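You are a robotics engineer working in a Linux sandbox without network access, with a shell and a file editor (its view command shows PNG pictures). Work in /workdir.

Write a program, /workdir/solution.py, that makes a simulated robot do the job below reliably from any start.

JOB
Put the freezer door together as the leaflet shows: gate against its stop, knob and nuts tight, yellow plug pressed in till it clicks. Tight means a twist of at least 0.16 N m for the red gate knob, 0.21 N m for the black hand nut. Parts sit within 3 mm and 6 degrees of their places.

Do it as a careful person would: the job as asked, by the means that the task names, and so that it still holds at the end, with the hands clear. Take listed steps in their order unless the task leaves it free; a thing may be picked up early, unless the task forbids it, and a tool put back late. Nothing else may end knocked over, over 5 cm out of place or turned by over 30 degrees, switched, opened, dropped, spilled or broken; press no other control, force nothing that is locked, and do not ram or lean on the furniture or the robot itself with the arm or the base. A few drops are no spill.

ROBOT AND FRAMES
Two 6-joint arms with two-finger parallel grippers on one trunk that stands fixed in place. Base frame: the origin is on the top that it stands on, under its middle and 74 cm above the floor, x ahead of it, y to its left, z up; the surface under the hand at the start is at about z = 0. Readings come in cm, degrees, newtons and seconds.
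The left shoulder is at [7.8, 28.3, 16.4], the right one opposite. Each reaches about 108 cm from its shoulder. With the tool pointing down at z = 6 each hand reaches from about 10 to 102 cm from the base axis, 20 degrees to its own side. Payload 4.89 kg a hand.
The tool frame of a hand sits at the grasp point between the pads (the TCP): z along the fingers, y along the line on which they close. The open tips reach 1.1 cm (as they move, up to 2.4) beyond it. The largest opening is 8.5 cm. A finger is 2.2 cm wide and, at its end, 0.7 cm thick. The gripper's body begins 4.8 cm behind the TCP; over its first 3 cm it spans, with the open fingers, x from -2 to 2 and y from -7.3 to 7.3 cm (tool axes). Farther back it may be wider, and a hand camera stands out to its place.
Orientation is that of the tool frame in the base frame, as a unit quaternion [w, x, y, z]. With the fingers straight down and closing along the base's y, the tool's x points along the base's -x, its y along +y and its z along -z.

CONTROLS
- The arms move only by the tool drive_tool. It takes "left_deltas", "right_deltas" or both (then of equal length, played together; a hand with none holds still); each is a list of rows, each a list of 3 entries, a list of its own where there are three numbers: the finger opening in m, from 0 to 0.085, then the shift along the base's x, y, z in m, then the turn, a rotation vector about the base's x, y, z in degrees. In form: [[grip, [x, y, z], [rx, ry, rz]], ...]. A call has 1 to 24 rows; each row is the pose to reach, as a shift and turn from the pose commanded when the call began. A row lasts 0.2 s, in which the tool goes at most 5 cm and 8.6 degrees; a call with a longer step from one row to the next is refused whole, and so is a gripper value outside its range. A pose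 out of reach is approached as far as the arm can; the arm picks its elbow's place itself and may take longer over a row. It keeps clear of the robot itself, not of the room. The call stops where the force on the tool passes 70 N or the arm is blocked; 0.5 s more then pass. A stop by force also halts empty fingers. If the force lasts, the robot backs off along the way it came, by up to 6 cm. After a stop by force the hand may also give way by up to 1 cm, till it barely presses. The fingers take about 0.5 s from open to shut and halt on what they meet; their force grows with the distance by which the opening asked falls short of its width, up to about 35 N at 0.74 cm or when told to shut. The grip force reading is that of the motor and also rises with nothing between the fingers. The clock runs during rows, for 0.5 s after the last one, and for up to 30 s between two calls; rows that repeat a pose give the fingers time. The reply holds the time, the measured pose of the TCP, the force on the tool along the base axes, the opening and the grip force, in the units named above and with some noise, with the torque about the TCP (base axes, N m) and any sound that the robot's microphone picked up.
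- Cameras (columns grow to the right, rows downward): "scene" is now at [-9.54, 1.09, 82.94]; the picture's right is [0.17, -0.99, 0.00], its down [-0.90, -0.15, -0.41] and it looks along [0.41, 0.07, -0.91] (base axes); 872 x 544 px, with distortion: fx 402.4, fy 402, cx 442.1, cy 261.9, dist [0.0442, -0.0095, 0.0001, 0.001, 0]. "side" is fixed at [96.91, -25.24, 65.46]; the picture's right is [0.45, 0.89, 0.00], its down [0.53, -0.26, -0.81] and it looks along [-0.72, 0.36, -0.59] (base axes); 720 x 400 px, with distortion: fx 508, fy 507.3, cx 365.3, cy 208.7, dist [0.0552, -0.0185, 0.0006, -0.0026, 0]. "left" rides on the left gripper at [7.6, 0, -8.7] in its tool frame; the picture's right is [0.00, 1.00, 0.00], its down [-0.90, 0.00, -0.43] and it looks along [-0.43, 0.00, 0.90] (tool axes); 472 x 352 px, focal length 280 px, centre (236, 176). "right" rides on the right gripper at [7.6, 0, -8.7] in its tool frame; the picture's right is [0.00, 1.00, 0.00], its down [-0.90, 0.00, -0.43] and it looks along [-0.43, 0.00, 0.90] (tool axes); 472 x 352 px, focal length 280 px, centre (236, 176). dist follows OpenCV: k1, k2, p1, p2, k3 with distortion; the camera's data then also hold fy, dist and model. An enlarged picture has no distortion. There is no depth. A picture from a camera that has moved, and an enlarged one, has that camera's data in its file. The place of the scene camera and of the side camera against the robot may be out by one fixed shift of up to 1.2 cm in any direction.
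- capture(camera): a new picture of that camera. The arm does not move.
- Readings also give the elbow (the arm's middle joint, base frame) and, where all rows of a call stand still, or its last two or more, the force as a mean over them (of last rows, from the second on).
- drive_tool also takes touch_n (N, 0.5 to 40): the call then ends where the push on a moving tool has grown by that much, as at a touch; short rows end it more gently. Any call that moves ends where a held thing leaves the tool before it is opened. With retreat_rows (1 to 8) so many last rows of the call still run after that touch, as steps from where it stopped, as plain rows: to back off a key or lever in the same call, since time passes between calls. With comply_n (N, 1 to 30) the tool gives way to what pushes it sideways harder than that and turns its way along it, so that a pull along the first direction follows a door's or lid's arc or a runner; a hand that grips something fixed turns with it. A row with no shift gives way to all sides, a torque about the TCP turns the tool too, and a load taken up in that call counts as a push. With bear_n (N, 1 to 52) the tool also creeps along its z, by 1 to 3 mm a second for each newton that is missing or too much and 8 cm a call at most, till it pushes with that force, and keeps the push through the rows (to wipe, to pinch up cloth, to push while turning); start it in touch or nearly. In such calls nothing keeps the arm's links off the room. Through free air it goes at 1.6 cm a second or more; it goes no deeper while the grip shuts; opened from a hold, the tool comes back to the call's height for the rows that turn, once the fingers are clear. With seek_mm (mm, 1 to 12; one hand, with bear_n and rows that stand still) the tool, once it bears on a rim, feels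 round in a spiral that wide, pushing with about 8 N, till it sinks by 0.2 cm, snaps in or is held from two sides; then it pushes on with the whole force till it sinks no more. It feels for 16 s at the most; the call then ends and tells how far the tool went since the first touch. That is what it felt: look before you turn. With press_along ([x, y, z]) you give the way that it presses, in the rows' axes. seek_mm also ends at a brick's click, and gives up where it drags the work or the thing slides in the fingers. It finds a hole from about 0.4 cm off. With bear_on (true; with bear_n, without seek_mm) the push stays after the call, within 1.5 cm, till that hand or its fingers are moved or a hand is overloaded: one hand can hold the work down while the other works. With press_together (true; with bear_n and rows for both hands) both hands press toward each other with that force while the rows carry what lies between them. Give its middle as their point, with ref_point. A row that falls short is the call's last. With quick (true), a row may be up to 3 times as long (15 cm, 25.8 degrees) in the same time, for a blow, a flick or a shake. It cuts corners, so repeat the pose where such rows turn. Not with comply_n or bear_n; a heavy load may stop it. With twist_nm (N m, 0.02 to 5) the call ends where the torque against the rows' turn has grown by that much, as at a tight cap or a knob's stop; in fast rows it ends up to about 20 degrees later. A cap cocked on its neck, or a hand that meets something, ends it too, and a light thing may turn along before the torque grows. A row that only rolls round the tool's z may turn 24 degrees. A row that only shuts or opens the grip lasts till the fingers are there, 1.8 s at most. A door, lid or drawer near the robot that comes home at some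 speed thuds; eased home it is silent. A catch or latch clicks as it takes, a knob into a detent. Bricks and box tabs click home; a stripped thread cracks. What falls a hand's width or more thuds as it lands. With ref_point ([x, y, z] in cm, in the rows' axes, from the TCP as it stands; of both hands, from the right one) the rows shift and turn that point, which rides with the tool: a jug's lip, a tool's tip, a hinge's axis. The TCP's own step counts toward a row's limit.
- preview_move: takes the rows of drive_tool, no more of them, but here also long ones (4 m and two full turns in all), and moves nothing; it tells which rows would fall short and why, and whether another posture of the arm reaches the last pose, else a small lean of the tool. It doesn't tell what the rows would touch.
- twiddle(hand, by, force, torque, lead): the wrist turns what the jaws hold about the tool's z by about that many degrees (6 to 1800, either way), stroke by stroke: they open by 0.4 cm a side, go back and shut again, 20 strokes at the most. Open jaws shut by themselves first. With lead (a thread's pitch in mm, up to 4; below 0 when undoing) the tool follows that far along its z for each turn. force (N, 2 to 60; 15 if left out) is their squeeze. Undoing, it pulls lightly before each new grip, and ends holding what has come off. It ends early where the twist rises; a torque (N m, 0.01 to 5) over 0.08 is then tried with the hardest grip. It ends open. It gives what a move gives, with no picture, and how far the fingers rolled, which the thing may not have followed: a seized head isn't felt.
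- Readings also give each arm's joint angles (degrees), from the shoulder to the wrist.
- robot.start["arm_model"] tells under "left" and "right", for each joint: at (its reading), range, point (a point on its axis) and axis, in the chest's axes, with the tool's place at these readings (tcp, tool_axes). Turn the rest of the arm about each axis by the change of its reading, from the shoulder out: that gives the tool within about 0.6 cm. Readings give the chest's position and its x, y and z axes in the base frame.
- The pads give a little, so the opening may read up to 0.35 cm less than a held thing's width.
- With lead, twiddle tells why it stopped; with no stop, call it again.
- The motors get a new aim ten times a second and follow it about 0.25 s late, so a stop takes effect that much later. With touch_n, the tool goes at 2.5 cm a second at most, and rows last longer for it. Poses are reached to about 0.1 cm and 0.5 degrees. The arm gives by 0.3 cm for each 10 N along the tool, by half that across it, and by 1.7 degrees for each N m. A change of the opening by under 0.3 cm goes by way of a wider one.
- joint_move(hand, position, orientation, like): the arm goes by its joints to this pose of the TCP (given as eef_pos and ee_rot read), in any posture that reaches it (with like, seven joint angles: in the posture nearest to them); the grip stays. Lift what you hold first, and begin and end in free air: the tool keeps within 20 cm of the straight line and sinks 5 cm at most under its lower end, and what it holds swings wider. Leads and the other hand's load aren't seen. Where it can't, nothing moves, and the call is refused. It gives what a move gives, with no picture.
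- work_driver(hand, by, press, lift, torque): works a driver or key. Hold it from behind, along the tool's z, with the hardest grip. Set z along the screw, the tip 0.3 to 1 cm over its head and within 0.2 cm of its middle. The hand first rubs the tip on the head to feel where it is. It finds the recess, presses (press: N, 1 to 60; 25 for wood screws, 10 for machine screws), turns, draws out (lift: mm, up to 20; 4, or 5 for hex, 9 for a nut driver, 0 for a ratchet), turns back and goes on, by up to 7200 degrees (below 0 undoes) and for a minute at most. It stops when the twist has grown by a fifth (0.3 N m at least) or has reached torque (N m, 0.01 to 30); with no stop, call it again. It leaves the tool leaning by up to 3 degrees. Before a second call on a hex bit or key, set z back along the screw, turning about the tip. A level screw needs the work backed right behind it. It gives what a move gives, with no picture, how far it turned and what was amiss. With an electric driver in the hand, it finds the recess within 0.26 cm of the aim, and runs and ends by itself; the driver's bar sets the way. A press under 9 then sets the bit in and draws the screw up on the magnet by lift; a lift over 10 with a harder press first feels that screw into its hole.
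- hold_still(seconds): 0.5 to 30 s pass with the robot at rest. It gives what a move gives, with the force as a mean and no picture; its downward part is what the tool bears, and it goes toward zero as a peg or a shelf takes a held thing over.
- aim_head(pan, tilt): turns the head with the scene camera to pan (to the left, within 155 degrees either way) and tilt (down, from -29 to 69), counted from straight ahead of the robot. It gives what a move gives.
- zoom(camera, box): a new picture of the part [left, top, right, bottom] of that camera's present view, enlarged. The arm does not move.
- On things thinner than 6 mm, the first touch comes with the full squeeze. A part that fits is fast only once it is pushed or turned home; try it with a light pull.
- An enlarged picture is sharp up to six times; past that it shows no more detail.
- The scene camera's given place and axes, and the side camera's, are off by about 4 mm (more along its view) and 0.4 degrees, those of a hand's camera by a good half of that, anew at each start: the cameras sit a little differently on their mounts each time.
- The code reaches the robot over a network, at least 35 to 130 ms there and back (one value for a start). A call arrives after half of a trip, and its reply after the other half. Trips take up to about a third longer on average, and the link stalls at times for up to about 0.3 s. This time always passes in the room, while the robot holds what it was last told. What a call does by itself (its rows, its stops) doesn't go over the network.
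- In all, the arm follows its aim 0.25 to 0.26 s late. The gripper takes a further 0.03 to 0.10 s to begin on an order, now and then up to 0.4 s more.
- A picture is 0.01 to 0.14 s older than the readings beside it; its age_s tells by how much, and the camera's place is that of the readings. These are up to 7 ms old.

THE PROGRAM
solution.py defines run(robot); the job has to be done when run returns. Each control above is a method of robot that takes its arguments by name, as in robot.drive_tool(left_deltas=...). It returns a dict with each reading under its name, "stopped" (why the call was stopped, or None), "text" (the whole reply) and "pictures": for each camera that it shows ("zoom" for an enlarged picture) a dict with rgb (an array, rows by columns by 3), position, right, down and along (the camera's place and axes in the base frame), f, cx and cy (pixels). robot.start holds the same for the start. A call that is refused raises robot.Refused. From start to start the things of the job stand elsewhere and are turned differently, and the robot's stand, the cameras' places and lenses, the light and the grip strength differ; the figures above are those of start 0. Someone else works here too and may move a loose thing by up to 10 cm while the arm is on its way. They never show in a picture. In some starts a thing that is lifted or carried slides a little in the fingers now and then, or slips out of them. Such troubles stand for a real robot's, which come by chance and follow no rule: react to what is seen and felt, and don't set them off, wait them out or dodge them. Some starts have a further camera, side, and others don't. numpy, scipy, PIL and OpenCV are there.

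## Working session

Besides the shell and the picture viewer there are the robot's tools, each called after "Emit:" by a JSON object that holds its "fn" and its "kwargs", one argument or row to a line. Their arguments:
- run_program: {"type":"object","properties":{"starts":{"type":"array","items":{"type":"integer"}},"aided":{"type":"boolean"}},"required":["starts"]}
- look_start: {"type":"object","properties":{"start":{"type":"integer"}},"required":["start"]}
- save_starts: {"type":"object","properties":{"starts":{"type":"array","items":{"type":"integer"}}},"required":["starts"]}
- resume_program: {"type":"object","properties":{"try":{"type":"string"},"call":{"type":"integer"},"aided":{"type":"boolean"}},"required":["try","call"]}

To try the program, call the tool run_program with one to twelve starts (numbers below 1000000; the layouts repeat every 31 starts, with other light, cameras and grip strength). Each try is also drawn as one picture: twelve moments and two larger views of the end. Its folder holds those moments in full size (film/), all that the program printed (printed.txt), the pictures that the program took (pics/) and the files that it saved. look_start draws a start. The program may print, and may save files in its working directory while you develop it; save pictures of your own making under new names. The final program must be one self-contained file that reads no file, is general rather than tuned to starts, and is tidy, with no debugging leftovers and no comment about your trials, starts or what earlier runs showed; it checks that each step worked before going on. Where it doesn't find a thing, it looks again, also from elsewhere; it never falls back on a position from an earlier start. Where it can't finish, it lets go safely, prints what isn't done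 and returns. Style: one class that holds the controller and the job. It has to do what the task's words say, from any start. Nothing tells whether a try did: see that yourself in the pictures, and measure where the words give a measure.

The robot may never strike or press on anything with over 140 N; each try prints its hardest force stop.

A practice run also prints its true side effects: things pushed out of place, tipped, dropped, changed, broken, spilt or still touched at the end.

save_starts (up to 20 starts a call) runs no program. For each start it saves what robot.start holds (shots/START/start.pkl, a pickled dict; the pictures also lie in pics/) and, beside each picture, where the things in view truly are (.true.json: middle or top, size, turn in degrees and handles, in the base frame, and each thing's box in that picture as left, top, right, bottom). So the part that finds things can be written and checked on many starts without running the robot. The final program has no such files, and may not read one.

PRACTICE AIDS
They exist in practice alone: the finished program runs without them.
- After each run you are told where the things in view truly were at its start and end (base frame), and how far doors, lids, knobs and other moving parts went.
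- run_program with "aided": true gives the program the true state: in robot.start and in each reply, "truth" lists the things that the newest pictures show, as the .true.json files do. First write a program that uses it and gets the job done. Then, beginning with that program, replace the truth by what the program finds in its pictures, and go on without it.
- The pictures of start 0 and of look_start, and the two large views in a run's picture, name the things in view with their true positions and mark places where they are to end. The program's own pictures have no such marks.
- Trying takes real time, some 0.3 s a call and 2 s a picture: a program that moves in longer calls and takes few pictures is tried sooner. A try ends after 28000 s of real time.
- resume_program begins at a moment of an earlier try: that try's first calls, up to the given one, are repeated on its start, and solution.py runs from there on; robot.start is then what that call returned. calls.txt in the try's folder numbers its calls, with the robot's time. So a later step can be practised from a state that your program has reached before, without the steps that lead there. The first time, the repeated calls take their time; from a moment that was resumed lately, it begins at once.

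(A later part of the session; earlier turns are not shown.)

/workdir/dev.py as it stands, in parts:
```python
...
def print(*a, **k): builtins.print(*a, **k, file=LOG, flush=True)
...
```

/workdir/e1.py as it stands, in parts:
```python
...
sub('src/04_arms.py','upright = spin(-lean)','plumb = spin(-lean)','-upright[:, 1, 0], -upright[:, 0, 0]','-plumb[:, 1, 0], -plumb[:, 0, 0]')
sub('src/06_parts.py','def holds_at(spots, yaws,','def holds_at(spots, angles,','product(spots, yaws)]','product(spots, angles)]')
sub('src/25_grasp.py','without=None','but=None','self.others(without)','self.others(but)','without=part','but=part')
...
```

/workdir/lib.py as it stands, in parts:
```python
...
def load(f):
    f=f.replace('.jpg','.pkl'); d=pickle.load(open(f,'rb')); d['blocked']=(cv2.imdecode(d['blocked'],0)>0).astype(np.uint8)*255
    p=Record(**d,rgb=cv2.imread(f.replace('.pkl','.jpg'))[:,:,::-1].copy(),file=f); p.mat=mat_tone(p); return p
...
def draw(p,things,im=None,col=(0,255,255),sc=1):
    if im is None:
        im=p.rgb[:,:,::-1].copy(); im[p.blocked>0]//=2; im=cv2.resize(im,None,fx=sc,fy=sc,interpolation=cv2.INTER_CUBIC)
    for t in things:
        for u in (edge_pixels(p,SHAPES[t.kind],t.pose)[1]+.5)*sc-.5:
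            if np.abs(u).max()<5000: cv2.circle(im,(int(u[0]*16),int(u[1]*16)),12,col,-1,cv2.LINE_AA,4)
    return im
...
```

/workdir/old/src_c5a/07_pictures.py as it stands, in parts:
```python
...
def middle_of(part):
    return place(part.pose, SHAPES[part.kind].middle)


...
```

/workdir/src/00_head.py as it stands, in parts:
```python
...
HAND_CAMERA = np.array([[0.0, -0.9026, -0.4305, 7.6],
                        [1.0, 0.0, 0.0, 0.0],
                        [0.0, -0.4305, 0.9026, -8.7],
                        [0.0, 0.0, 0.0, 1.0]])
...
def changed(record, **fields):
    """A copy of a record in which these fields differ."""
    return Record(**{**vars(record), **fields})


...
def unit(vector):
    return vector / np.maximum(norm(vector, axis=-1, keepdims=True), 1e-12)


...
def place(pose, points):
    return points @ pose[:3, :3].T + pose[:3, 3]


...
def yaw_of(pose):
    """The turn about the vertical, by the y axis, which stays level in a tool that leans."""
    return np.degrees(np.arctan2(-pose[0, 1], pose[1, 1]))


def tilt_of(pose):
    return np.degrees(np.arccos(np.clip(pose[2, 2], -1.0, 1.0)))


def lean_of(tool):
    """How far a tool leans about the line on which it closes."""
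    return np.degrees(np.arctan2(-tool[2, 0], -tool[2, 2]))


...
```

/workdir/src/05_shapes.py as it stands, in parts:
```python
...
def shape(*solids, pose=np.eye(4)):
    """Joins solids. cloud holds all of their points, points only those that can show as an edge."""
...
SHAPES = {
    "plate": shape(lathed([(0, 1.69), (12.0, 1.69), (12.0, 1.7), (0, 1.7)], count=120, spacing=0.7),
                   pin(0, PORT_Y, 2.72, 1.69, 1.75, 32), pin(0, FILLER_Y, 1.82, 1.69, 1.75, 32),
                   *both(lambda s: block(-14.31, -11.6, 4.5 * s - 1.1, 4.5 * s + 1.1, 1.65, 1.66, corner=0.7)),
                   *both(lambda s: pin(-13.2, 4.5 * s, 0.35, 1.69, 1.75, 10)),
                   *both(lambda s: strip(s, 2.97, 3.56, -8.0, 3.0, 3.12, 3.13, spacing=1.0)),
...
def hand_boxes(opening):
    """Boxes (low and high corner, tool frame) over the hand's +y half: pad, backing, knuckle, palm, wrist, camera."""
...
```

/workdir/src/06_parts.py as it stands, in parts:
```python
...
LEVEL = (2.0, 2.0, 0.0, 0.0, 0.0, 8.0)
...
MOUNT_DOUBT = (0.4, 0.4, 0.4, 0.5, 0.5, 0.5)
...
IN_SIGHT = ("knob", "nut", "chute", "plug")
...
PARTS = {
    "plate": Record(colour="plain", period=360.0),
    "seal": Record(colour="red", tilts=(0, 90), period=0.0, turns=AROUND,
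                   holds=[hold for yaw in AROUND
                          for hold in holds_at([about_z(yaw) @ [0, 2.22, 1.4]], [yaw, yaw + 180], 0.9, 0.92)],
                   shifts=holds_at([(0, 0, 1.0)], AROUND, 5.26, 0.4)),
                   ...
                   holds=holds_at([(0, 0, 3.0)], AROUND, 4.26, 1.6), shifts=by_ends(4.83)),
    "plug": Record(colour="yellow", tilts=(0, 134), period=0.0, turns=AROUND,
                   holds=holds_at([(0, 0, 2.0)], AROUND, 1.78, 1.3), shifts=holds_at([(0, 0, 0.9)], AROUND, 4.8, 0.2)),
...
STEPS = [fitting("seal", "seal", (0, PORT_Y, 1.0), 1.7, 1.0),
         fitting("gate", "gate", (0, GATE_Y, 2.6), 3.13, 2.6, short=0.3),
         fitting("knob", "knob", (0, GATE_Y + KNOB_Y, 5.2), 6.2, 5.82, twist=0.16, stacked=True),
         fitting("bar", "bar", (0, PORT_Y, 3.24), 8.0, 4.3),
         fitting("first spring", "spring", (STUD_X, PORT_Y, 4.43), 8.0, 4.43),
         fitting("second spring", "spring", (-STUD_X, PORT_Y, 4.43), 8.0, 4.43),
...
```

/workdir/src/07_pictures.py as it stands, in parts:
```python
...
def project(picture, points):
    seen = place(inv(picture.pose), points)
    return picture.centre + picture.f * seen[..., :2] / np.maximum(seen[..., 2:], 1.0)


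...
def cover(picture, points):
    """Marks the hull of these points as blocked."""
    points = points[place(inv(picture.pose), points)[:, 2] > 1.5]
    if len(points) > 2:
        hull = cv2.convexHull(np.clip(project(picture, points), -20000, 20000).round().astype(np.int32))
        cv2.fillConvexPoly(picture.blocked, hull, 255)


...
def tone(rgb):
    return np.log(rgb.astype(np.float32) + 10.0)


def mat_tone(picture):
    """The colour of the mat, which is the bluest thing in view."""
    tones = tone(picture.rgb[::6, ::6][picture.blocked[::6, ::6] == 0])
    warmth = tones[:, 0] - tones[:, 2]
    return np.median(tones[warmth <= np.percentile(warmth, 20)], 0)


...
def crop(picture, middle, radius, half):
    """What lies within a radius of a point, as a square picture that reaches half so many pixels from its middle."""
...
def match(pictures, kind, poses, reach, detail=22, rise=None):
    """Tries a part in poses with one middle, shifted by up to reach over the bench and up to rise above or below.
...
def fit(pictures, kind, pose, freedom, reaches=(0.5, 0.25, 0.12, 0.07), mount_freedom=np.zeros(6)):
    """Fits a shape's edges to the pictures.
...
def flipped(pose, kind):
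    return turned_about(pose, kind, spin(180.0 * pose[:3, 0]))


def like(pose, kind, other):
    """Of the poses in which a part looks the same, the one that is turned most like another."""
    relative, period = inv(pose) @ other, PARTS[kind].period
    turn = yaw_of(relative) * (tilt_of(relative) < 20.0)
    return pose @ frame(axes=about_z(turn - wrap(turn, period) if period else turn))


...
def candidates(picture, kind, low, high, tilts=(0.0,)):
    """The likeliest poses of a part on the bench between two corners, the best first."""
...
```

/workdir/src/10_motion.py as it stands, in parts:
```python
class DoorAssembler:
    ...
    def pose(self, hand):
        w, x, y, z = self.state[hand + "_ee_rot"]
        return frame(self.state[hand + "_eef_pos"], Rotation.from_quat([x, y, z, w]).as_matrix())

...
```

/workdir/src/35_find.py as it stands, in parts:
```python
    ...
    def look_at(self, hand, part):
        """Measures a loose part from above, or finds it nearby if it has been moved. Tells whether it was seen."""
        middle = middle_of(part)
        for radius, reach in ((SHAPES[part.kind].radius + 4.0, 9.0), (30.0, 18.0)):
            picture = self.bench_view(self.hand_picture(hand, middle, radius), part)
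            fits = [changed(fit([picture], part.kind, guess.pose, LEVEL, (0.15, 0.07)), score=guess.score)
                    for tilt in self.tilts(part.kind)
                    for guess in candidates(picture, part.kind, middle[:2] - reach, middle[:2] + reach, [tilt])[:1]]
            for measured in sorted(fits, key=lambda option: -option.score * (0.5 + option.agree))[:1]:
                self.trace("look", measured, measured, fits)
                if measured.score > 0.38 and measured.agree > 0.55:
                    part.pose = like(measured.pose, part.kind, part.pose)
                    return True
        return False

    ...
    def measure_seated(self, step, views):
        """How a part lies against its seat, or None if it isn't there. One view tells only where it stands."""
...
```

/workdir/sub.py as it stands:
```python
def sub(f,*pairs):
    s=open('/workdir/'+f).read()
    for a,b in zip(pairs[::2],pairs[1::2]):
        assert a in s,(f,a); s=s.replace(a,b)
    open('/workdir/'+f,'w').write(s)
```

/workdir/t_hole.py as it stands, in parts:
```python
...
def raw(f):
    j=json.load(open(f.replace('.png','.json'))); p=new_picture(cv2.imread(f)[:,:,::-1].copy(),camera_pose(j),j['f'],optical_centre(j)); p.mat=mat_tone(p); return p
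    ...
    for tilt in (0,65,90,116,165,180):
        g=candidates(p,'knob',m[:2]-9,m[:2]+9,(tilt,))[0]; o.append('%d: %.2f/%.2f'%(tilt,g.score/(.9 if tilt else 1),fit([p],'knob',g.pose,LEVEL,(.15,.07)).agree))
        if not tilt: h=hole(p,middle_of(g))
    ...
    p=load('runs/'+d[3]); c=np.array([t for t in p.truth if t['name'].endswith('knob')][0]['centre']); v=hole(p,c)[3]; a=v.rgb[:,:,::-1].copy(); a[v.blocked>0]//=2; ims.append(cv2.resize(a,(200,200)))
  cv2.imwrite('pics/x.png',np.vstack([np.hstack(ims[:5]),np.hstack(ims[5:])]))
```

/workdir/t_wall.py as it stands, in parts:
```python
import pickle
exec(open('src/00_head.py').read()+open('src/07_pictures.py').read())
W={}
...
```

```bash
cd /workdir; for s in 4 8 13; do echo "#### $s"; grep -v -E "calib|gripped" runs/041_start$s/log.txt | cut -c1-200; done
```

```text
#### 4
survey ends [-62.  70.] shift [-0.36 -0.31] [] [] []
===== knob 2
  42 PICK knob left lean-45 w2.9 tilt0 shift
TIPPED knob aim 83 [20.8, 21.0, 1.5] 91 axis [-0.86 -0.5   0.12]
  62 PICK knob left lean-45 w2.9 tilt91 shift
TIPPED knob aim 174 [20.9, 20.6, 1.5] 180 axis [-0.05 -0.09 -0.99]
  91 noted   knob s0.77 [20.8  20.79  1.45] tilt0 mat err[-0.1   0.19 -0.05] yaw0 tilt180
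  94 look    s0.85 a1.00 v1.00 [20.92 20.66] err[ 0.02  0.06 -0.05] yaw0 tilt180 | saw 0 [0. 0.] 0:0.85/1.00 90:0.59/0.68 160:0.51/0.57
  94 PICK knob right lean0 w2.9 tilt0 
RESULT knob 2 err[0.04 0.11 0.05] yaw0 tilt179 calls 102 real 244
===== nut 2
 113 PICK nut right lean-45 w3.1 tilt0 shift
TIPPED nut aim 83 [17.8, -20.7, 1.6] 90 axis [0.   0.99 0.12]
FAILED nut 2 cannot tip
===== neck 2
 133 PICK neck right lean38 w4.3 tilt0 shift
TIPPED neck aim 83 [44.9, -20.6, 2.2] 90 axis [-0.86  0.5   0.12]
 153 PICK neck right lean-45 w4.3 tilt90 shift
   163 drive r  t240 [46.61, -22.57, 16.44] yaw24.0 F [0.6, 0.2, 0.3] M [-0.04, 0.03, 0.0] w 0.02 23.9 heard: thud | stopped in row 10: the held thing left the tool
 163 dropped neck at [ 48.73 -21.59  16.44] plate [23.19  2.14]
FAILED neck 2 the neck slipped out of the fingers
===== knob 1
 167 PICK knob left lean-45 w2.9 tilt0 shift
TIPPED knob aim 83 [20.6, 20.9, 1.5] 91 axis [-0.86 -0.5   0.12]
 198 noted   knob s0.65 [20.42 20.99  1.46] tilt90 mat err[-0.13  0.1  -0.04] yaw0 tilt91
 201 look    s0.74 a0.80 v1.00 [21.9  21.46] err[ 0.03 -0.01 -0.04] yaw0 tilt91 | saw 90 [-0.92 -0.4 ] 0:0.68/0.71 90:0.74/0.80 160:0.57/0.73
 201 PICK knob right lean30 w2.9 tilt90 shift
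 222 look    s0.86 a1.00 v1.00 [21.18 21.49] err[-0.02 -0.01 -0.05] yaw0 tilt180 | saw 0 [0. 0.] 0:0.86/1.00 90:0.60/0.66 160:0.47/0.53
 222 PICK knob right lean0 w2.9 tilt0 
   231 drive r  t329 [21.23, 21.61, 14.91] yaw60.0 F [0.2, -0.3, -0.4] M [-0.03, -0.01, 0.0] w 0.0 24.1 stopped in row 5: the held thing left the tool
 231 dropped knob at [21.34 21.79 12.11] plate [23.19  2.14]
 231 TROUBLE RuntimeError('the knob slipped out of the fingers') 
Setback: the knob slipped out of the fingers.
 244 noted   knob s0.59 [18.66 15.93  1.46] tilt90 mat err[-0.12  0.18 -0.04] yaw0 tilt91
 247 look    s0.80 a1.00 v1.00 [18.44 17.28] err[-0.04  0.12 -0.04] yaw0 tilt91 | saw 90 [ 0.21 -0.98] 0:0.53/0.47 90:0.80/1.00 160:0.48/0.62
 247 PICK knob right lean0 w2.9 tilt90 shift
 267 look    s0.81 a1.00 v1.00 [18.42 20.92] err[ 0.03  0.1  -0.04] yaw0 tilt90 | saw 90 [-0.49 -0.87] 0:0.50/0.57 90:0.81/1.00 160:0.51/0.55
 272 look    s0.81 a1.00 v1.00 [18.43 20.94] err[ 0.09  0.09 -0.04] yaw0 tilt90 | saw 90 [-0.46 -0.89] 0:0.81/0.62 90:0.81/1.00 160:0.51/0.62
 272 PICK knob left lean30 w2.9 tilt90 shift
 294 look    s0.88 a0.98 v1.00 [18.46 20.79] err[ 0.06 -0.01 -0.05] yaw0 tilt0 | saw 0 [0. 0.] 0:0.88/0.98 90:0.60/0.70 160:0.47/0.49
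 294 PICK knob right lean0 w2.9 tilt0 
RESULT knob 1 err[ 0.04  0.07 -0.07] yaw0 tilt1 calls 301 real 652
===== plug 2
 312 PICK plug right lean-45 w1.8 tilt0 shift
   NOHOLD plug left [ 0.02 -0.3   1.12] w 3.12 want 1.78 F [0.  0.8 0.3] M [0.0, -0.01, 0.0] err[ 1.02 -1.17 -0.08] yaw0 tilt0
   BALK the fingers did not close on the plug [ 30.14 -15.39   3.76] at [ 30.16 -15.69   4.88] [0.  0.8 0.3] right joints allow a turn about the tool's z of: [170.0, -170.0]
stopped in row 8 (right hand): the force on the tool changed by as much as was asked; the commanded pose now lies on the row's line, as
FAILED plug 2 the fingers did not close on the plug
===== knob 2
 325 PICK knob left lean-45 w2.9 tilt0 shift
TIPPED knob aim 83 [17.9, 20.9, 1.5] 90 axis [-0.5  -0.86  0.12]
 346 PICK knob right lean-45 w2.9 tilt90 shift
   359 drive r  t495 [20.68, 19.15, 16.27] yaw28.8 F [0.0, -0.4, -0.6] M [0.03, 0.01, -0.06] w 0.0 23.0 heard: thud | stopped in row 9: the held thing left the tool
 359 dropped knob at [21.81 19.1  15.59] plate [23.19  2.14]
FAILED knob 2 the knob slipped out of the fingers
#### 8
survey ends [-68.  65.] shift [-0.5   0.43] [] [] []
===== knob 2
  42 PICK knob left lean-45 w2.9 tilt0 shift
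TIPPED knob aim 83 [36.0, 20.8, 1.5] 90 axis [-0.   -0.99  0.12]
  64 PICK knob left lean-45 w2.9 tilt90 shift
TIPPED knob aim 173 [36.2, 20.8, 1.5] 180 axis [ 0.06 -0.11 -0.99]
  92 noted   knob s0.70 [36.39 21.17  1.45] tilt0 mat err[ 0.19  0.37 -0.05] yaw0 tilt180
  95 look    s0.87 a1.00 v1.00 [36.19 20.84] err[-0.01  0.04 -0.05] yaw0 tilt180 | saw 0 [0. 0.] 0:0.87/1.00 90:0.62/0.55 160:0.46/0.51
  95 PICK knob left lean0 w2.9 tilt0 
RESULT knob 2 err[ 0.08 -0.05  0.02] yaw0 tilt178 calls 104 real 252
===== nut 2
 115 PICK nut right lean38 w3.1 tilt0 shift
TIPPED nut aim 83 [42.7, -35.8, 1.6] 90 axis [ 0.86 -0.5   0.12]
 134 PICK nut left lean38 w3.1 tilt90 shift
TIPPED nut aim 173 [42.0, -35.9, 0.9] 180 axis [-0.11 -0.06 -0.99]
 163 noted   nut s0.66 [ 41.97 -36.46   0.89] tilt180 mat err[-0.03 -0.56 -0.01] yaw4 tilt180
 166 look    s0.67 a0.75 v1.00 [ 42.05 -35.91] err[ 0.05 -0.01 -0.01] yaw0 tilt180 | saw 180 [ 0. -0.] 0:0.54/0.54 37:0.38/0.50 90:0.35/0.46 180:0.67/0.75
 166 PICK nut right lean30 w3.1 tilt180 shift
 186 look    s0.46 a0.67 v1.00 [ 42.88 -36.57] err[-0.05  0.18  0.01] yaw2 tilt90 | saw 90 [-0.88  0.47] 0:0.19/0.36 37:0.22/0.30 90:0.46/0.67 180:0.17/0.39
 192 look    s0.49 a0.60 v1.00 [ 42.83 -36.69] err[-0.1   0.08  0.01] yaw1 tilt90 | saw 90 [-0.87  0.49] 0:0.26/0.30 37:0.27/0.44 90:0.49/0.60 180:0.26/0.25
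 192 PICK nut left lean30 w3.1 tilt90 shift
 216 look    s0.85 a0.95 v1.00 [ 41.77 -35.95] err[-0.03 -0.05 -0.01] yaw-0 tilt0 | saw 0 [0. 0.] 0:0.85/0.95 37:0.38/0.66 90:0.21/0.45 180:0.32/0.48
 219 look    s0.86 a0.94 v1.00 [ 41.79 -35.95] err[-0.01 -0.05 -0.01] yaw0 tilt0 | saw 0 [0. 0.] 0:0.86/0.94 37:0.36/0.66 90:0.22/0.48 180:0.32/0.45
 219 PICK nut right lean0 w3.1 tilt0 
RESULT nut 2 err[ 0.14  0.03 -0.06] yaw-1 tilt1 calls 227 real 545
===== neck 2
 238 PICK neck right lean38 w4.3 tilt0 shift
TIPPED neck aim 83 [41.5, -18.4, 2.1] 90 axis [-0.86  0.5   0.12]
 258 PICK neck right lean-45 w4.3 tilt90 shift
TIPPED neck aim 173 [42.0, -18.0, 2.6] 174 axis [ 0.    0.12 -0.99]
 286 noted   neck s0.65 [ 41.95 -18.07   2.42] tilt180 mat err[-0.05 -0.07 -0.18] yaw0 tilt174
 289 look    s0.56 a0.72 v1.00 [ 41.91 -17.76] err[-0.09  0.24 -0.19] yaw0 tilt174 | saw 180 [ 0. -0.] 0:0.49/0.48 90:0.25/0.43 180:0.56/0.72
 289 PICK neck right lean30 w4.3 tilt180 shift
 309 look    s0.60 a0.85 v1.00 [ 43.31 -15.77] err[-0.16 -0.05 -0.06] yaw0 tilt90 | saw 90 [-0.5  -0.87] 0:0.16/0.26 90:0.60/0.85 180:0.14/0.26
 312 look    s0.66 a0.89 v1.00 [ 43.3  -15.74] err[-0.17 -0.03 -0.06] yaw0 tilt90 | saw 90 [-0.5  -0.87] 0:0.26/0.26 90:0.66/0.89 180:0.29/0.29
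 312 PICK neck right lean30 w4.3 tilt90 shift
 333 look    s0.64 a0.94 v1.00 [ 42.48 -17.  ] err[-0.02 -0.    0.02] yaw0 tilt0 | saw 0 [0. 0.] 0:0.64/0.94 90:0.19/0.28 180:0.37/0.39
 333 PICK neck right lean0 w4.3 tilt0 
RESULT neck 2 err[0.01 0.07 0.03] yaw0 tilt1 calls 341 real 803
===== knob 1
 352 PICK knob left lean-45 w2.9 tilt0 shift
TIPPED knob aim 83 [36.4, 20.7, 1.4] 90 axis [0.86 0.5  0.12]
 382 noted   knob s0.62 [36.53 21.06  1.46] tilt90 mat err[0.17 0.37 0.06] yaw0 tilt90
 385 look    s0.81 a1.00 v1.00 [37.58 21.43] err[-0.02 -0.    0.06] yaw0 tilt90 | saw 90 [-0.86 -0.51] 0:0.83/0.65 90:0.81/1.00 160:0.51/0.48
 385 PICK knob left lean30 w2.9 tilt90 shift
 405 look    s0.86 a0.90 v1.00 [36.43 20.98] err[ 0.03 -0.02 -0.05] yaw0 tilt0 | saw 0 [0. 0.] 0:0.86/0.90 90:0.48/0.44 160:0.43/0.46
 405 PICK knob left lean0 w2.9 tilt0 
RESULT knob 1 err[-0.04 -0.01 -0.04] yaw0 tilt1 calls 412 real 936
===== plug 2
 423 PICK plug right lean-45 w1.8 tilt0 shift
TIPPED plug aim 83 [38.0, -36.5, 1.4] 0 axis [-0.5   0.86  0.12]
 442 PICK plug right lean-45 w1.8 tilt0 shift
TIPPED plug aim 83 [36.2, -39.0, 2.4] 91 axis [0.5  0.86 0.12]
 530 TROUBLE RuntimeError('the plug is not in sight') 
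Setback: the plug is not in sight.
 603 TROUBLE RuntimeError('the plug is not in sight') 
Setback: the plug is not in sight.
 676 TROUBLE RuntimeError('the plug is not in sight') 
Setback: the plug is not in sight.
 749 TROUBLE RuntimeError('the plug is not in sight') 
Setback: the plug is not in sight.
 822 TROUBLE RuntimeError('the plug is not in sight') 
Setback: the plug is not in sight.
 895 noted   plug s0.21 [ 36.54 -39.16   1.32] tilt0 mat err[ 0.34 -0.16 -1.08] yaw0 tilt91
 898 look    s0.18 a0.23 v1.00 [ 36.85 -38.58] err[ 0.65  0.42 -1.08] yaw0 tilt91 | saw 0 [0. 0.] 0:0.18/0.23 134:0.16/0.32
 899 look    s0.17 a0.48 v1.00 [ 36.36 -38.26] err[-0.13  0.17 -0.55] yaw0 tilt91 | saw 134 [-0.33 -0.64] 0:0.18/0.38 134:0.17/0.48
 899 doubt   plug [ 36.54 -39.16   0.  ]
 969 TROUBLE RuntimeError('the plug is not in sight') 
Setback: the plug is not in sight.
FAILED plug 2 the plug is not in sight
===== knob 2
 975 PICK knob left lean-45 w2.9 tilt0 shift
TIPPED knob aim 83 [35.8, 21.0, 1.5] 91 axis [0.   0.99 0.12]
 995 PICK knob left lean38 w2.9 tilt91 shift
TIPPED knob aim 174 [36.1, 20.9, 1.5] 180 axis [ 0.   -0.1  -0.99]
1026 noted   knob s0.72 [36.24 21.23  1.45] tilt0 mat err[ 0.14  0.33 -0.05] yaw0 tilt180
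1029 look    s0.84 a1.00 v1.00 [36.05 20.89] err[-0.05 -0.01 -0.05] yaw0 tilt180 | saw 0 [0. 0.] 0:0.84/1.00 90:0.60/0.59 160:0.47/0.50
1029 PICK knob left lean0 w2.9 tilt0 
RESULT knob 2 err[ 0.03  0.02 -0.03] yaw0 tilt179 calls 1036 real 2318
#### 13
survey ends [-72.  59.] shift [0.02 0.46] [] [] []
===== knob 2
  43 PICK knob left lean-45 w2.9 tilt0 shift
TIPPED knob aim 83 [24.4, 14.8, 1.4] 90 axis [-0.   -0.99  0.12]
FAILED knob 2 cannot tip
===== nut 2
  64 PICK nut right lean-45 w3.1 tilt0 shift
TIPPED nut aim 83 [29.6, -42.3, 1.5] 90 axis [-0.   -0.99  0.12]
  81 PICK nut right lean-45 w3.1 tilt90 shift
TIPPED nut aim 173 [29.8, -42.2, 0.9] 180 axis [ 0.06  0.11 -0.99]
 112 noted   nut s0.67 [ 29.88 -42.41   0.89] tilt180 mat err[ 0.08 -0.21 -0.01] yaw0 tilt180
 116 look    s0.60 a0.71 v0.89 [ 29.88 -42.11] err[ 0.08  0.09 -0.01] yaw-0 tilt180 | saw 180 [ 0. -0.] 0:0.41/0.42 37:0.36/0.53 90:0.30/0.43 180:0.60/0.71
 116 PICK nut right lean40 w3.1 tilt180 shift
 141 look    s0.52 a0.70 v1.00 [ 30.88 -42.34] err[-0.14  0.13  0.01] yaw0 tilt90 | saw 90 [-0.87  0.49] 0:0.14/0.36 37:0.19/0.47 90:0.52/0.70 180:0.15/0.30
 144 look    s0.47 a0.50 v1.00 [ 30.88 -42.33] err[-0.14  0.15  0.01] yaw0 tilt90 | saw 90 [-0.87  0.49] 0:0.27/0.35 37:0.23/0.46 90:0.47/0.50 180:0.18/0.29
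 145 look    s0.43 a0.66 v1.00 [ 30.9  -42.32] err[-0.12  0.19  0.01] yaw-2 tilt90 | saw 90 [-0.85  0.52] 0:0.34/0.56 37:0.25/0.53 90:0.43/0.66 180:0.19/0.00
 145 PICK nut left lean20 w3.1 tilt90 shift
 165 look    s0.81 a0.93 v1.00 [ 30.49 -41.64] err[-0.01  0.06 -0.01] yaw1 tilt0 | saw 0 [0. 0.] 0:0.81/0.93 37:0.37/0.59 90:0.18/0.40 180:0.35/0.43
 168 look    s0.79 a0.91 v1.00 [ 30.51 -41.69] err[ 0.01  0.01 -0.01] yaw-1 tilt0 | saw 0 [0. 0.] 0:0.79/0.91 37:0.38/0.58 90:0.18/0.39 180:0.35/0.46
 168 PICK nut left lean0 w3.1 tilt0 
RESULT nut 2 err[-0.06  0.07 -0.06] yaw-1 tilt1 calls 175 real 435
===== neck 2
 189 PICK neck right lean-45 w4.3 tilt0 shift
TIPPED neck aim 83 [21.4, -45.2, 2.2] 90 axis [ 0.99 -0.    0.12]
FAILED neck 2 cannot tip
===== knob 1
 219 noted   knob s0.55 [24.4  14.93  1.46] tilt90 mat err[0.   0.13 0.06] yaw0 tilt90
FAILED knob 1 cannot tip
===== plug 2
 223 PICK plug right lean38 w1.8 tilt0 shift
TIPPED plug aim 83 [47.0, -35.7, 1.4] 0 axis [-0.5   0.86  0.12]
 243 PICK plug right lean38 w1.8 tilt0 shift
   NOHOLD plug left [ 0.07  0.02 -0.05] w 0.02 want 1.78 F [-0.6  0.8 -0.3] M [0.0, 0.02, 0.0] err[-0.9  -5.2  -0.08] yaw0 tilt0
   BALK the fingers did not close on the plug [ 45.75 -34.98   3.85] at [ 45.82 -34.96   3.8 ] [-0.6  0.8 -0.3] right joints allow a turn about the tool's z of: [140.0, -200.0]

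FAILED plug 2 the fingers did not close on the plug
===== knob 2
FAILED knob 2 cannot tip
```

```bash
cd /workdir && ./py - <<'E'
from sub import sub
sub('src/07_pictures.py','''def like(pose, kind, other):''','''def by_its_hole(picture, pose):
    """The knob's pose, turned over if its dark hole shows where its top should be. Its two ends look much alike."""
    middle = place(pose, SHAPES["knob"].middle)
    view = crop(picture, middle, 2.0, 40)
    red = cv2.GaussianBlur(tone(view.rgb)[..., 0], (0, 0), 1.0)
    dents = cv2.morphologyEx(red, cv2.MORPH_BLACKHAT, cv2.getStructuringElement(cv2.MORPH_ELLIPSE, (21, 21)))
    hole = (dents * (view.blocked == 0) * cv2.circle(np.zeros_like(red), (40, 40), 23, 1.0, -1)).max() > 0.8
    return flipped(pose, "knob") if hole and pose[:3, 2] @ (middle - picture.pose[:3, 3]) < 0.0 else pose


def like(pose, kind, other):''')
sub('src/35_find.py','''                    part.pose = like(measured.pose, part.kind, part.pose)
''','''                    pose = by_its_hole(picture, measured.pose) if self.upset and part.kind == "knob" else measured.pose
                    part.pose = like(pose, part.kind, part.pose)
''')
sub('src/06_parts.py','"plug": Record(colour="yellow", tilts=(0, 134)','"plug": Record(colour="yellow", tilts=(0, 90, 134, 180)')
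E
cat > t_k5.py <<'E'
from lib import *
from t_hole import raw
ims=[]
for f in sorted(glob.glob('runs/04[01]_*/p*_knob.pkl')+glob.glob('runs/039_*/p*_k*.pkl')+glob.glob('runs/03[45]_*/p*_knob.pkl')):
    if '_scene_' in f: continue
    p=load(f); T=[t for t in p.truth if t['name'].endswith('knob')]
    if not T or p.load is not None or len(p.fitted)>2: continue
    T=T[0]; c=np.array(T['centre']); u=project(p,c); size=np.array(p.rgb.shape[1::-1])
    if norm(u-size/2)>.25*size[1] or c[2]>2 or p.tools[p.cam][2,3]<12: continue
    fits=[changed(fit([p],'knob',g.pose,LEVEL,(.15,.07)),score=g.score) for t in PARTS['knob'].tilts for g in candidates(p,'knob',c[:2]-4,c[:2]+4,[t])[:1]]
    if not fits: continue
    m=max(fits,key=lambda o:o.score*(.5+o.agree)); P=by_its_hole(p,m.pose)
    print(f[5:],T['tilt'],T['yaw'],'saw %.0f -> %.0f'%(tilt_of(m.pose),tilt_of(P)),'%.2f/%.2f'%(m.score,m.agree),P[:2,2],'' if abs(tilt_of(P)-T['tilt'])<25 else 'WRONG', 'flip' if P is not m.pose else '')
    if T['tilt']>170 and len(ims)<4: v=crop(p,c,2.,150); v.blocked[:]=0; ims.append(draw(v,[m]))
cv2.imwrite('pics/x.png',np.hstack(ims))
E
./py t_k5.py
```

```text
034_start1/p018_left_knob.pkl 0 -125.0 saw 0 -> 0 0.79/0.95 [0. 0.]  
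034_start2/p021_right_knob.pkl 0 -63.0 saw 0 -> 0 0.85/1.00 [0. 0.]  
034_start2/p023_right_knob.pkl 0 -64.0 saw 0 -> 0 0.79/0.88 [0. 0.]  
034_start3/p019_left_knob.pkl 0 -51.0 saw 0 -> 0 0.88/0.93 [0. 0.]  
034_start3/p027_right_knob.pkl 0 -90.0 saw 0 -> 0 0.86/1.00 [0. 0.]  
034_start5/p018_left_knob.pkl 0 -94.0 saw 0 -> 0 0.83/0.90 [0. 0.]  
034_start6/p035_left_knob.pkl 0 49.0 saw 0 -> 0 0.84/0.90 [0. 0.]  
034_start8/p039_left_knob.pkl 0 -33.0 saw 0 -> 0 0.85/0.93 [0. 0.]  
035_start1/p018_left_knob.pkl 0 -125.0 saw 0 -> 0 0.79/0.98 [0. 0.]  
035_start3/p019_left_knob.pkl 0 -51.0 saw 0 -> 0 0.86/0.97 [0. 0.]  
035_start4/p039_right_knob.pkl 0 -123.0 saw 0 -> 0 0.87/0.98 [0. 0.]  
035_start5/p018_left_knob.pkl 0 -94.0 saw 0 -> 0 0.86/0.93 [0. 0.]  
035_start6/p026_left_knob.pkl 0 49.0 saw 0 -> 0 0.84/0.93 [0. 0.]  
035_start8/p040_left_knob.pkl 0 -33.0 saw 0 -> 0 0.88/0.93 [0. 0.]  
035_start9/p020_left_knob.pkl 0 -89.0 saw 0 -> 0 0.79/0.87 [0. 0.]  
039_start4/p011_left_k65_-120.pkl 90 -91.0 saw 90 -> 90 0.69/0.73 [ 0.99 -0.14]  
039_start4/p012_left_k65_-60.pkl 90 -91.0 saw 90 -> 90 0.81/1.00 [-1.    0.01]  
039_start4/p013_left_k65_0.pkl 90 -91.0 saw 90 -> 90 0.80/1.00 [-1.    0.02]  
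039_start4/p014_left_k65_45.pkl 90 -91.0 saw 90 -> 90 0.80/1.00 [-1. -0.]  
039_start4/p015_left_k65_90.pkl 90 -91.0 saw 90 -> 90 0.79/1.00 [-1. -0.]  
039_start4/p017_left_k90_-120.pkl 90 -90.0 saw 90 -> 90 0.69/0.81 [-1.  0.]  
039_start4/p018_left_k90_-60.pkl 90 -90.0 saw 90 -> 90 0.80/0.98 [-1.    0.01]  
039_start4/p019_left_k90_0.pkl 90 -90.0 saw 90 -> 90 0.81/1.00 [-1.   -0.01]  
039_start4/p020_left_k90_45.pkl 90 -90.0 saw 90 -> 90 0.82/1.00 [-1. -0.]  
039_start4/p021_left_k90_90.pkl 90 -90.0 saw 90 -> 90 0.80/1.00 [-1.   -0.01]  
039_start4/p023_left_k116_-120.pkl 90 -84.0 saw 90 -> 90 0.66/0.71 [0.97 0.25]  
039_start4/p024_left_k116_-60.pkl 90 -84.0 saw 90 -> 90 0.78/0.96 [-1.   -0.09]  
039_start4/p025_left_k116_0.pkl 90 -84.0 saw 90 -> 90 0.79/1.00 [-0.99 -0.1 ]  
039_start4/p026_left_k116_45.pkl 90 -84.0 saw 90 -> 90 0.81/1.00 [-0.99 -0.11]  
039_start4/p027_left_k116_90.pkl 90 -84.0 saw 90 -> 90 0.80/1.00 [-0.99 -0.11]  
040_start13/p012_right_knob.pkl 90 -179.0 saw 90 -> 90 0.81/1.00 [ 0.03 -1.  ]  
040_start13/p014_right_knob.pkl 0 84.0 saw 0 -> 0 0.86/0.98 [0. 0.]  
040_start4/p013_right_knob.pkl 90 -60.0 saw 90 -> 90 0.80/1.00 [-0.88 -0.48]  
040_start4/p016_right_knob.pkl 0 -116.0 saw 0 -> 0 0.86/0.98 [0. 0.]  
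040_start8/p012_left_knob.pkl 91 0.0 saw 90 -> 90 0.80/1.00 [ 0.02 -1.  ]  
040_start8/p013_left_knob.pkl 91 0.0 saw 90 -> 90 0.78/1.00 [-0.01 -1.  ]  
040_start8/p014_left_knob.pkl 91 0.0 saw 90 -> 90 0.79/1.00 [ 0.02 -1.  ]  
040_start8/p015_left_knob.pkl 91 0.0 saw 90 -> 90 0.68/0.80 [ 0. -1.]  
040_start8/p016_left_knob.pkl 91 0.0 saw 90 -> 90 0.80/1.00 [ 0.03 -1.  ]  
040_start8/p017_left_knob.pkl 91 0.0 saw 90 -> 90 0.80/1.00 [-0.01 -1.  ]  
040_start8/p018_left_knob.pkl 91 0.0 saw 90 -> 90 0.79/1.00 [ 0.03 -1.  ]  
040_start8/p019_left_knob.pkl 91 0.0 saw 90 -> 90 0.70/0.79 [ 0. -1.]  
040_start8/p020_left_knob.pkl 91 0.0 saw 90 -> 90 0.80/1.00 [ 0.03 -1.  ]  
040_start8/p022_left_knob.pkl 0 -31.0 saw 0 -> 0 0.87/0.93 [0. 0.]  
041_start4/p013_right_knob.pkl 180 4.0 saw 0 -> 180 0.85/1.00 [-0. -0.]  flip
041_start4/p020_right_knob.pkl 91 117.0 saw 90 -> 90 0.73/0.79 [-0.92 -0.39]  
041_start4/p022_right_knob.pkl 180 101.0 saw 0 -> 180 0.86/1.00 [ 0. -0.]  flip
041_start4/p025_right_knob.pkl 91 -168.0 saw 90 -> 90 0.80/1.00 [ 0.21 -0.98]  
041_start4/p027_right_knob.pkl 90 152.0 saw 90 -> 90 0.81/1.00 [-0.49 -0.87]  
041_start4/p028_left_knob.pkl 90 152.0 saw 90 -> 90 0.82/1.00 [-0.45 -0.89]  
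041_start4/p030_right_knob.pkl 0 101.0 saw 0 -> 0 0.88/0.97 [0. 0.]  
041_start8/p013_left_knob.pkl 180 -28.0 saw 0 -> 180 0.87/1.00 [-0. -0.]  flip
041_start8/p038_left_knob.pkl 90 123.0 saw 90 -> 90 0.81/1.00 [-0.86 -0.51]  
041_start8/p040_left_knob.pkl 0 14.0 saw 0 -> 0 0.87/0.87 [0. 0.]  
041_start8/p084_left_knob.pkl 180 -94.0 saw 0 -> 180 0.84/1.00 [0. 0.]  flip
```

View /workdir/pics/x.png

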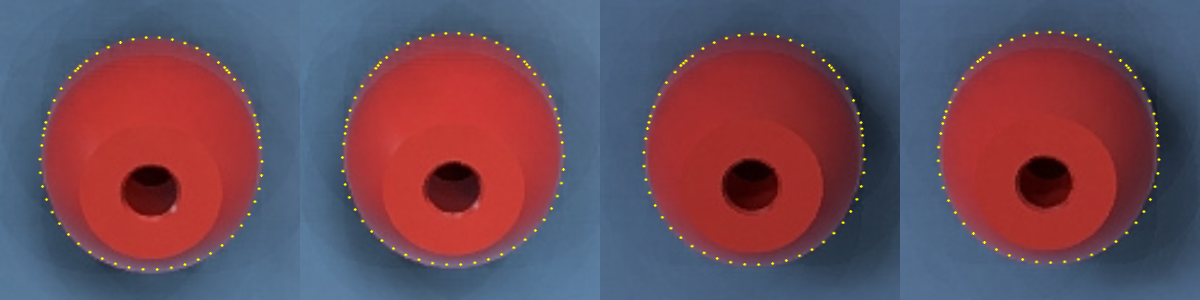

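```bash
cd /workdir && cat > t_k6.py <<'E'
from lib import *
ims=[]
for f in ('041_start4/p020_right_knob','040_start8/p015_left_knob','040_start8/p019_left_knob','039_start4/p023_left_k116_-120'):
    p=load('runs/'+f+'.pkl'); T=[t for t in p.truth if t['name'].endswith('knob')][0]; c=np.array(T['centre'])
    g=candidates(p,'knob',c[:2]-4,c[:2]+4,[90])[0]
    for P in (g.pose,flipped(g.pose,'knob')):
        m=fit([p],'knob',P,LEVEL,(.3,.15,.07)); print(f,m.pose[:2,2],'%.2f %.2f'%(m.agree,match([p],'knob',[m.pose],0.,36).score),'lean',lean_of(p.tools[p.cam]))
        v=crop(p,c,2.,130); v.blocked[:]=0; ims.append(draw(v,[m]))
cv2.imwrite('pics/x.png',np.vstack([np.hstack(ims[::2]),np.hstack(ims[1::2])]))
E
./py t_k6.py
```

```text
041_start4/p020_right_knob [-0.92 -0.39] 0.80 0.81 lean 30.106411615114077
041_start4/p020_right_knob [0.89 0.45] 0.82 0.72 lean 30.106411615114077
040_start8/p015_left_knob [ 0. -1.] 0.81 0.75 lean 0.2503985820443956
040_start8/p015_left_knob [0.04 1.  ] 0.84 0.74 lean 0.2503985820443956
040_start8/p019_left_knob [ 0. -1.] 0.76 0.78 lean -0.25059367193230553
040_start8/p019_left_knob [0. 1.] 0.86 0.77 lean -0.25059367193230553
039_start4/p023_left_k116_-120 [0.97 0.25] 0.71 0.71 lean 0.014786924306564218
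039_start4/p023_left_k116_-120 [-0.99 -0.12] 0.93 0.72 lean 0.014786924306564218
```

View /workdir/pics/x.png

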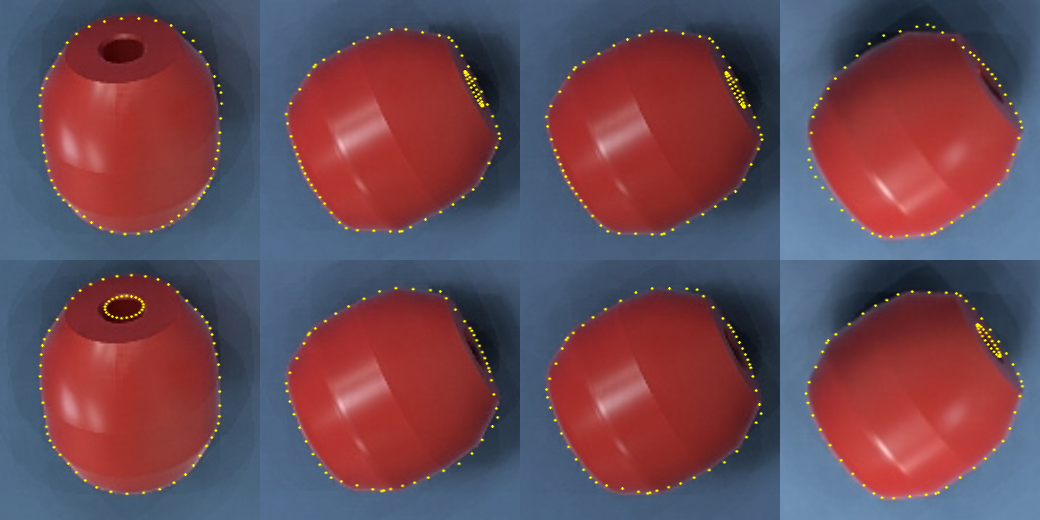

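```bash
cd /workdir && ./py - <<'E'
from sub import sub
s=open('/workdir/src/07_pictures.py').read()
a=s.index('def by_its_hole'); b=s.index('def like(')
s=s[:a]+'''def by_its_hole(picture, pose):
    """The knob's pose, turned over if its dark hole shows where its top should be. Its two ends look much alike."""
    top = place(pose, 2.0 * SHAPES["knob"].middle)
    view = crop(picture, top, 1.5, 30)
    red = cv2.GaussianBlur(tone(view.rgb)[..., 0], (0, 0), 1.0)
    dents = cv2.morphologyEx(red, cv2.MORPH_BLACKHAT, cv2.getStructuringElement(cv2.MORPH_ELLIPSE, (21, 21)))
    facing = pose[:3, 2] @ unit(picture.pose[:3, 3] - top) > 0.35
    return flipped(pose, "knob") if facing and (dents * (view.blocked == 0))[26:34, 26:34].max() > 0.45 else pose


'''+s[b:]
open('/workdir/src/07_pictures.py','w').write(s)
sub('t_k5.py',"'flip' if P is not m.pose else '')","'flip' if P is not m.pose else '','dent %.2f face %.2f'%dent(p,m.pose))","ims=[]\n",'''ims=[]
def dent(picture,pose):
    top = place(pose, 2.0 * SHAPES["knob"].middle)
    view = crop(picture, top, 1.5, 30)
    red = cv2.GaussianBlur(tone(view.rgb)[..., 0], (0, 0), 1.0)
    dents = cv2.morphologyEx(red, cv2.MORPH_BLACKHAT, cv2.getStructuringElement(cv2.MORPH_ELLIPSE, (21, 21)))
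    return (dents * (view.blocked == 0))[26:34, 26:34].max(), pose[:3, 2] @ unit(picture.pose[:3, 3] - top)
''')
E
./py t_k5.py | awk '{print $1,$2,$5,$7,$(NF-4),$(NF-2),$NF}' | sort -k6 -n -r | head -16
```

```text
041_start8/p013_left_knob.pkl 180 0 180 flip 1.78 0.94
041_start8/p084_left_knob.pkl 180 0 180 flip 1.76 0.94
041_start4/p022_right_knob.pkl 180 0 180 flip 1.69 0.93
041_start4/p013_right_knob.pkl 180 0 180 flip 1.65 0.94
041_start4/p025_right_knob.pkl 91 90 90 -0.98] 0.65 0.27
039_start4/p011_left_k65_-120.pkl 90 90 90 -0.14] 0.57 0.06
041_start4/p020_right_knob.pkl 91 90 90 flip 0.53 0.52
039_start4/p023_left_k116_-120.pkl 90 90 90 0.25] 0.41 0.17
039_start4/p025_left_k116_0.pkl 90 90 90 ] 0.24 0.27
040_start4/p013_right_knob.pkl 90 90 90 -0.48] 0.23 0.23
039_start4/p026_left_k116_45.pkl 90 90 90 -0.11] 0.23 0.20
039_start4/p020_left_k90_45.pkl 90 90 90 -0.] 0.21 0.17
039_start4/p018_left_k90_-60.pkl 90 90 90 0.01] 0.21 0.10
039_start4/p027_left_k116_90.pkl 90 90 90 -0.11] 0.20 -0.02
039_start4/p019_left_k90_0.pkl 90 90 90 -0.01] 0.20 0.27
039_start4/p014_left_k65_45.pkl 90 90 90 -0.] 0.20 0.17
```

```bash
cd /workdir && for s in 41 48 50; do echo "== $s"; cat runs/037_start$s/printed.txt | cut -c1-200; done; grep -c . runs/037_start41/calls.txt; tail -32 runs/037_start41/calls.txt | cut -c1-150; ls runs/037_start41/pics | tail -12
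```

```text
== 41
The knob is tightened to 0.26 N m.
The first nut is tightened to 0.34 N m.
The second nut is tightened to 0.40 N m.
The plug has clicked home.
Not seen in place at the end: second nut
== 48
Setback: the gate does not sit in its place.
The knob is tightened to 0.27 N m.
The first nut is tightened to 0.34 N m.
The second nut is tightened to 0.36 N m.
The plug has clicked home.
The door is assembled.
== 50
Setback: the plate doesn't look as it should.
The knob is tightened to 0.27 N m.
The first nut is tightened to 0.31 N m.
The second nut is tightened to 0.32 N m.
The plug has clicked home.
The door is assembled.
479
448 732.6 s preview_move
449 736.2 s drive_tool
450 736.3 s preview_move
451 738.9 s drive_tool
452 739.0 s zoom
453 739.4 s preview_move
454 740.2 s drive_tool
455 743.0 s drive_tool
456 744.0 s drive_tool
457 747.8 s drive_tool
458 749.0 s drive_tool
459 750.8 s drive_tool
460 752.4 s drive_tool
461 753.6 s drive_tool
462 754.8 s drive_tool
463 754.9 s zoom
464 755.1 s preview_move
465 758.8 s drive_tool
466 758.8 s preview_move
467 762.5 s drive_tool
468 762.5 s zoom
469 762.7 s preview_move
470 765.7 s drive_tool
471 765.7 s zoom
472 766.1 s preview_move
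473 769.1 s drive_tool
474 769.1 s zoom
475 769.3 s preview_move
476 772.3 s drive_tool
477 772.4 s zoom
478 773.1 s preview_move
479 777.8 s drive_tool
501_zoom.json
501_zoom.png
513_zoom.json
513_zoom.png
518_zoom.json
518_zoom.png
521_zoom.json
521_zoom.png
524_zoom.json
524_zoom.png
527_zoom.json
527_zoom.png
```

```bash
cd /workdir && ./py t_k5.py | awk '$NF>0.3 {print $2,$(NF-2),$NF}' | sort -k2 -n -r | tr '\n' ';'; echo; cat runs/037_start41/pics/527_zoom.json; echo; ./py - <<'E'
import cv2,numpy as np
ims=[cv2.imread('runs/037_start41/pics/%d_zoom.png'%n) for n in (518,521,524,527)]
print(ims[0].shape); cv2.imwrite('pics/x.png',cv2.resize(np.vstack([np.hstack(ims[:2]),np.hstack(ims[2:])]),None,fx=.8,fy=.8,interpolation=cv2.INTER_AREA))
E
```

```text
180 1.78 0.94;180 1.76 0.94;180 1.69 0.93;180 1.65 0.94;91 0.53 0.52;0 0.04 0.94;0 0.04 0.94;0 0.01 0.94;0 0.01 0.94;0 0.01 0.94;0 0.01 0.94;91 0.00 0.51;91 0.00 0.51;91 0.00 0.50;91 0.00 0.50;91 0.00 0.49;90 0.00 0.50;90 0.00 0.49;90 0.00 0.48;0 0.00 1.00;0 0.00 0.96;0 0.00 0.94;0 0.00 0.94;0 0.00 0.94;0 0.00 0.94;0 0.00 0.94;0 0.00 0.94;0 0.00 0.94;0 0.00 0.94;0 0.00 0.94;0 0.00 0.94;0 0.00 0.93;0 0.00 0.93;
{"position": [37.02, -1.37, 33.64], "right": [-0.999, 0.0464, -0.0015], "down": [0.0413, 0.9042, 0.4251], "along": [0.021, 0.4246, -0.9052], "f": 280.0, "cx": 236.0, "cy": 176.0, "age_s": 0.04}
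(352, 472, 3)
```

View /workdir/pics/x.png

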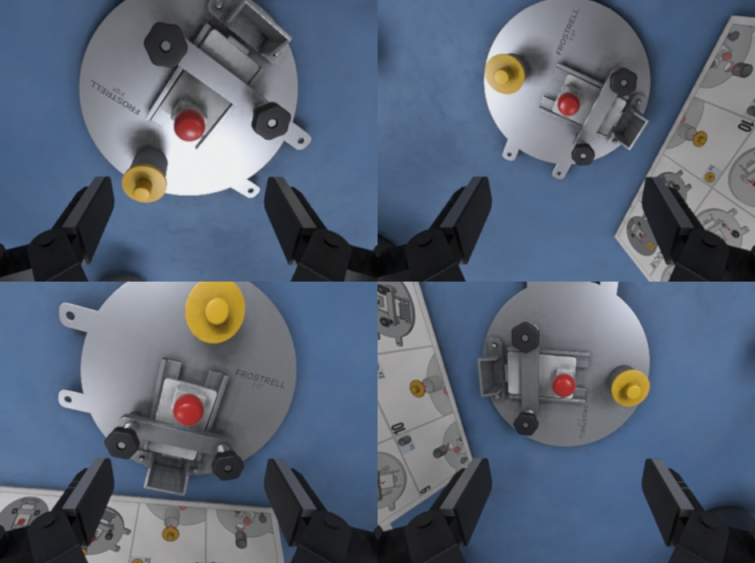

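```bash
cd /workdir && sed -i 's/\[26:34, 26:34\].max() > 0.45/[26:34, 26:34].max() > 0.3/' src/07_pictures.py && cat > t_rev.py <<'E'
from lib import *
from t_hole import raw
def views_of(run,ns):
    V=[raw('runs/%s/pics/%03d_zoom.png'%(run,n)) for n in ns]
    for v in V:
        tool=v.pose@inv(HAND_CAMERA)
        for box, side in product(hand_boxes(8.5)[:4], (1.0, -1.0)): cover(v, place(tool, np.array(list(product(*box.T))) * [1.0, side, 1.0]))
        v.mat=mat_tone(v)
    return V
if __name__=='__main__':
  V=views_of('037_start41',(518,521,524,527))
  g=candidates(V[1],'plate',np.array([0,-30.]),np.array([60,30.]))[0]
  m=fit(V,'plate',g.pose,LEVEL,(0.9, 0.5, 0.25, 0.12, 0.07), MOUNT_DOUBT); print(m.agree,m.pose[:3,3],yaw_of(m.pose))
  for v in V: v.pose=v.pose@m.mount
  class J(DoorAssembler):
    def trace(s,w,st,r,n): seat=s.plate@st.seat; print(st.name,n,'s%.2f a%.2f v%.2f' % (r.score, r.agree, r.seen), (inv(seat) @ r.pose)[:3, 3], 'tilt%.1f' % tilt_of(r.pose)); s.r=r
  j=J(Record(start={})); j.plate=m.pose; ims=[]
  for st in STEPS:
    if st.kind in IN_SIGHT:
        j.measure_seated(st,V)
        if st.kind=='nut':
            for v in V: c=crop(v,middle_of(j.r),3.,130); ims.append(draw(c,[j.r]))
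  cv2.imwrite('pics/x.png',np.vstack([np.hstack(ims[:4]),np.hstack(ims[4:])]))
E
./py t_rev.py
```

```text
0.24909310761789602 [38.06  5.76  0.  ] 71.14693928725006
knob 4 s0.63 a0.44 v1.00 [ 0.24  0.71 -0.09] tilt0.8
first nut 4 s0.22 a0.35 v1.00 [-0.32 -0.73  0.28] tilt1.1
second nut 4 s0.23 a0.38 v1.00 [ 0.82 -0.23 -0.89] tilt2.6
chute 4 s0.18 a0.23 v1.00 [ 0.04  0.75 -0.46] tilt0.8
plug 4 s0.21 a0.26 v1.00 [-0.65 -0.21  0.76] tilt1.2
```

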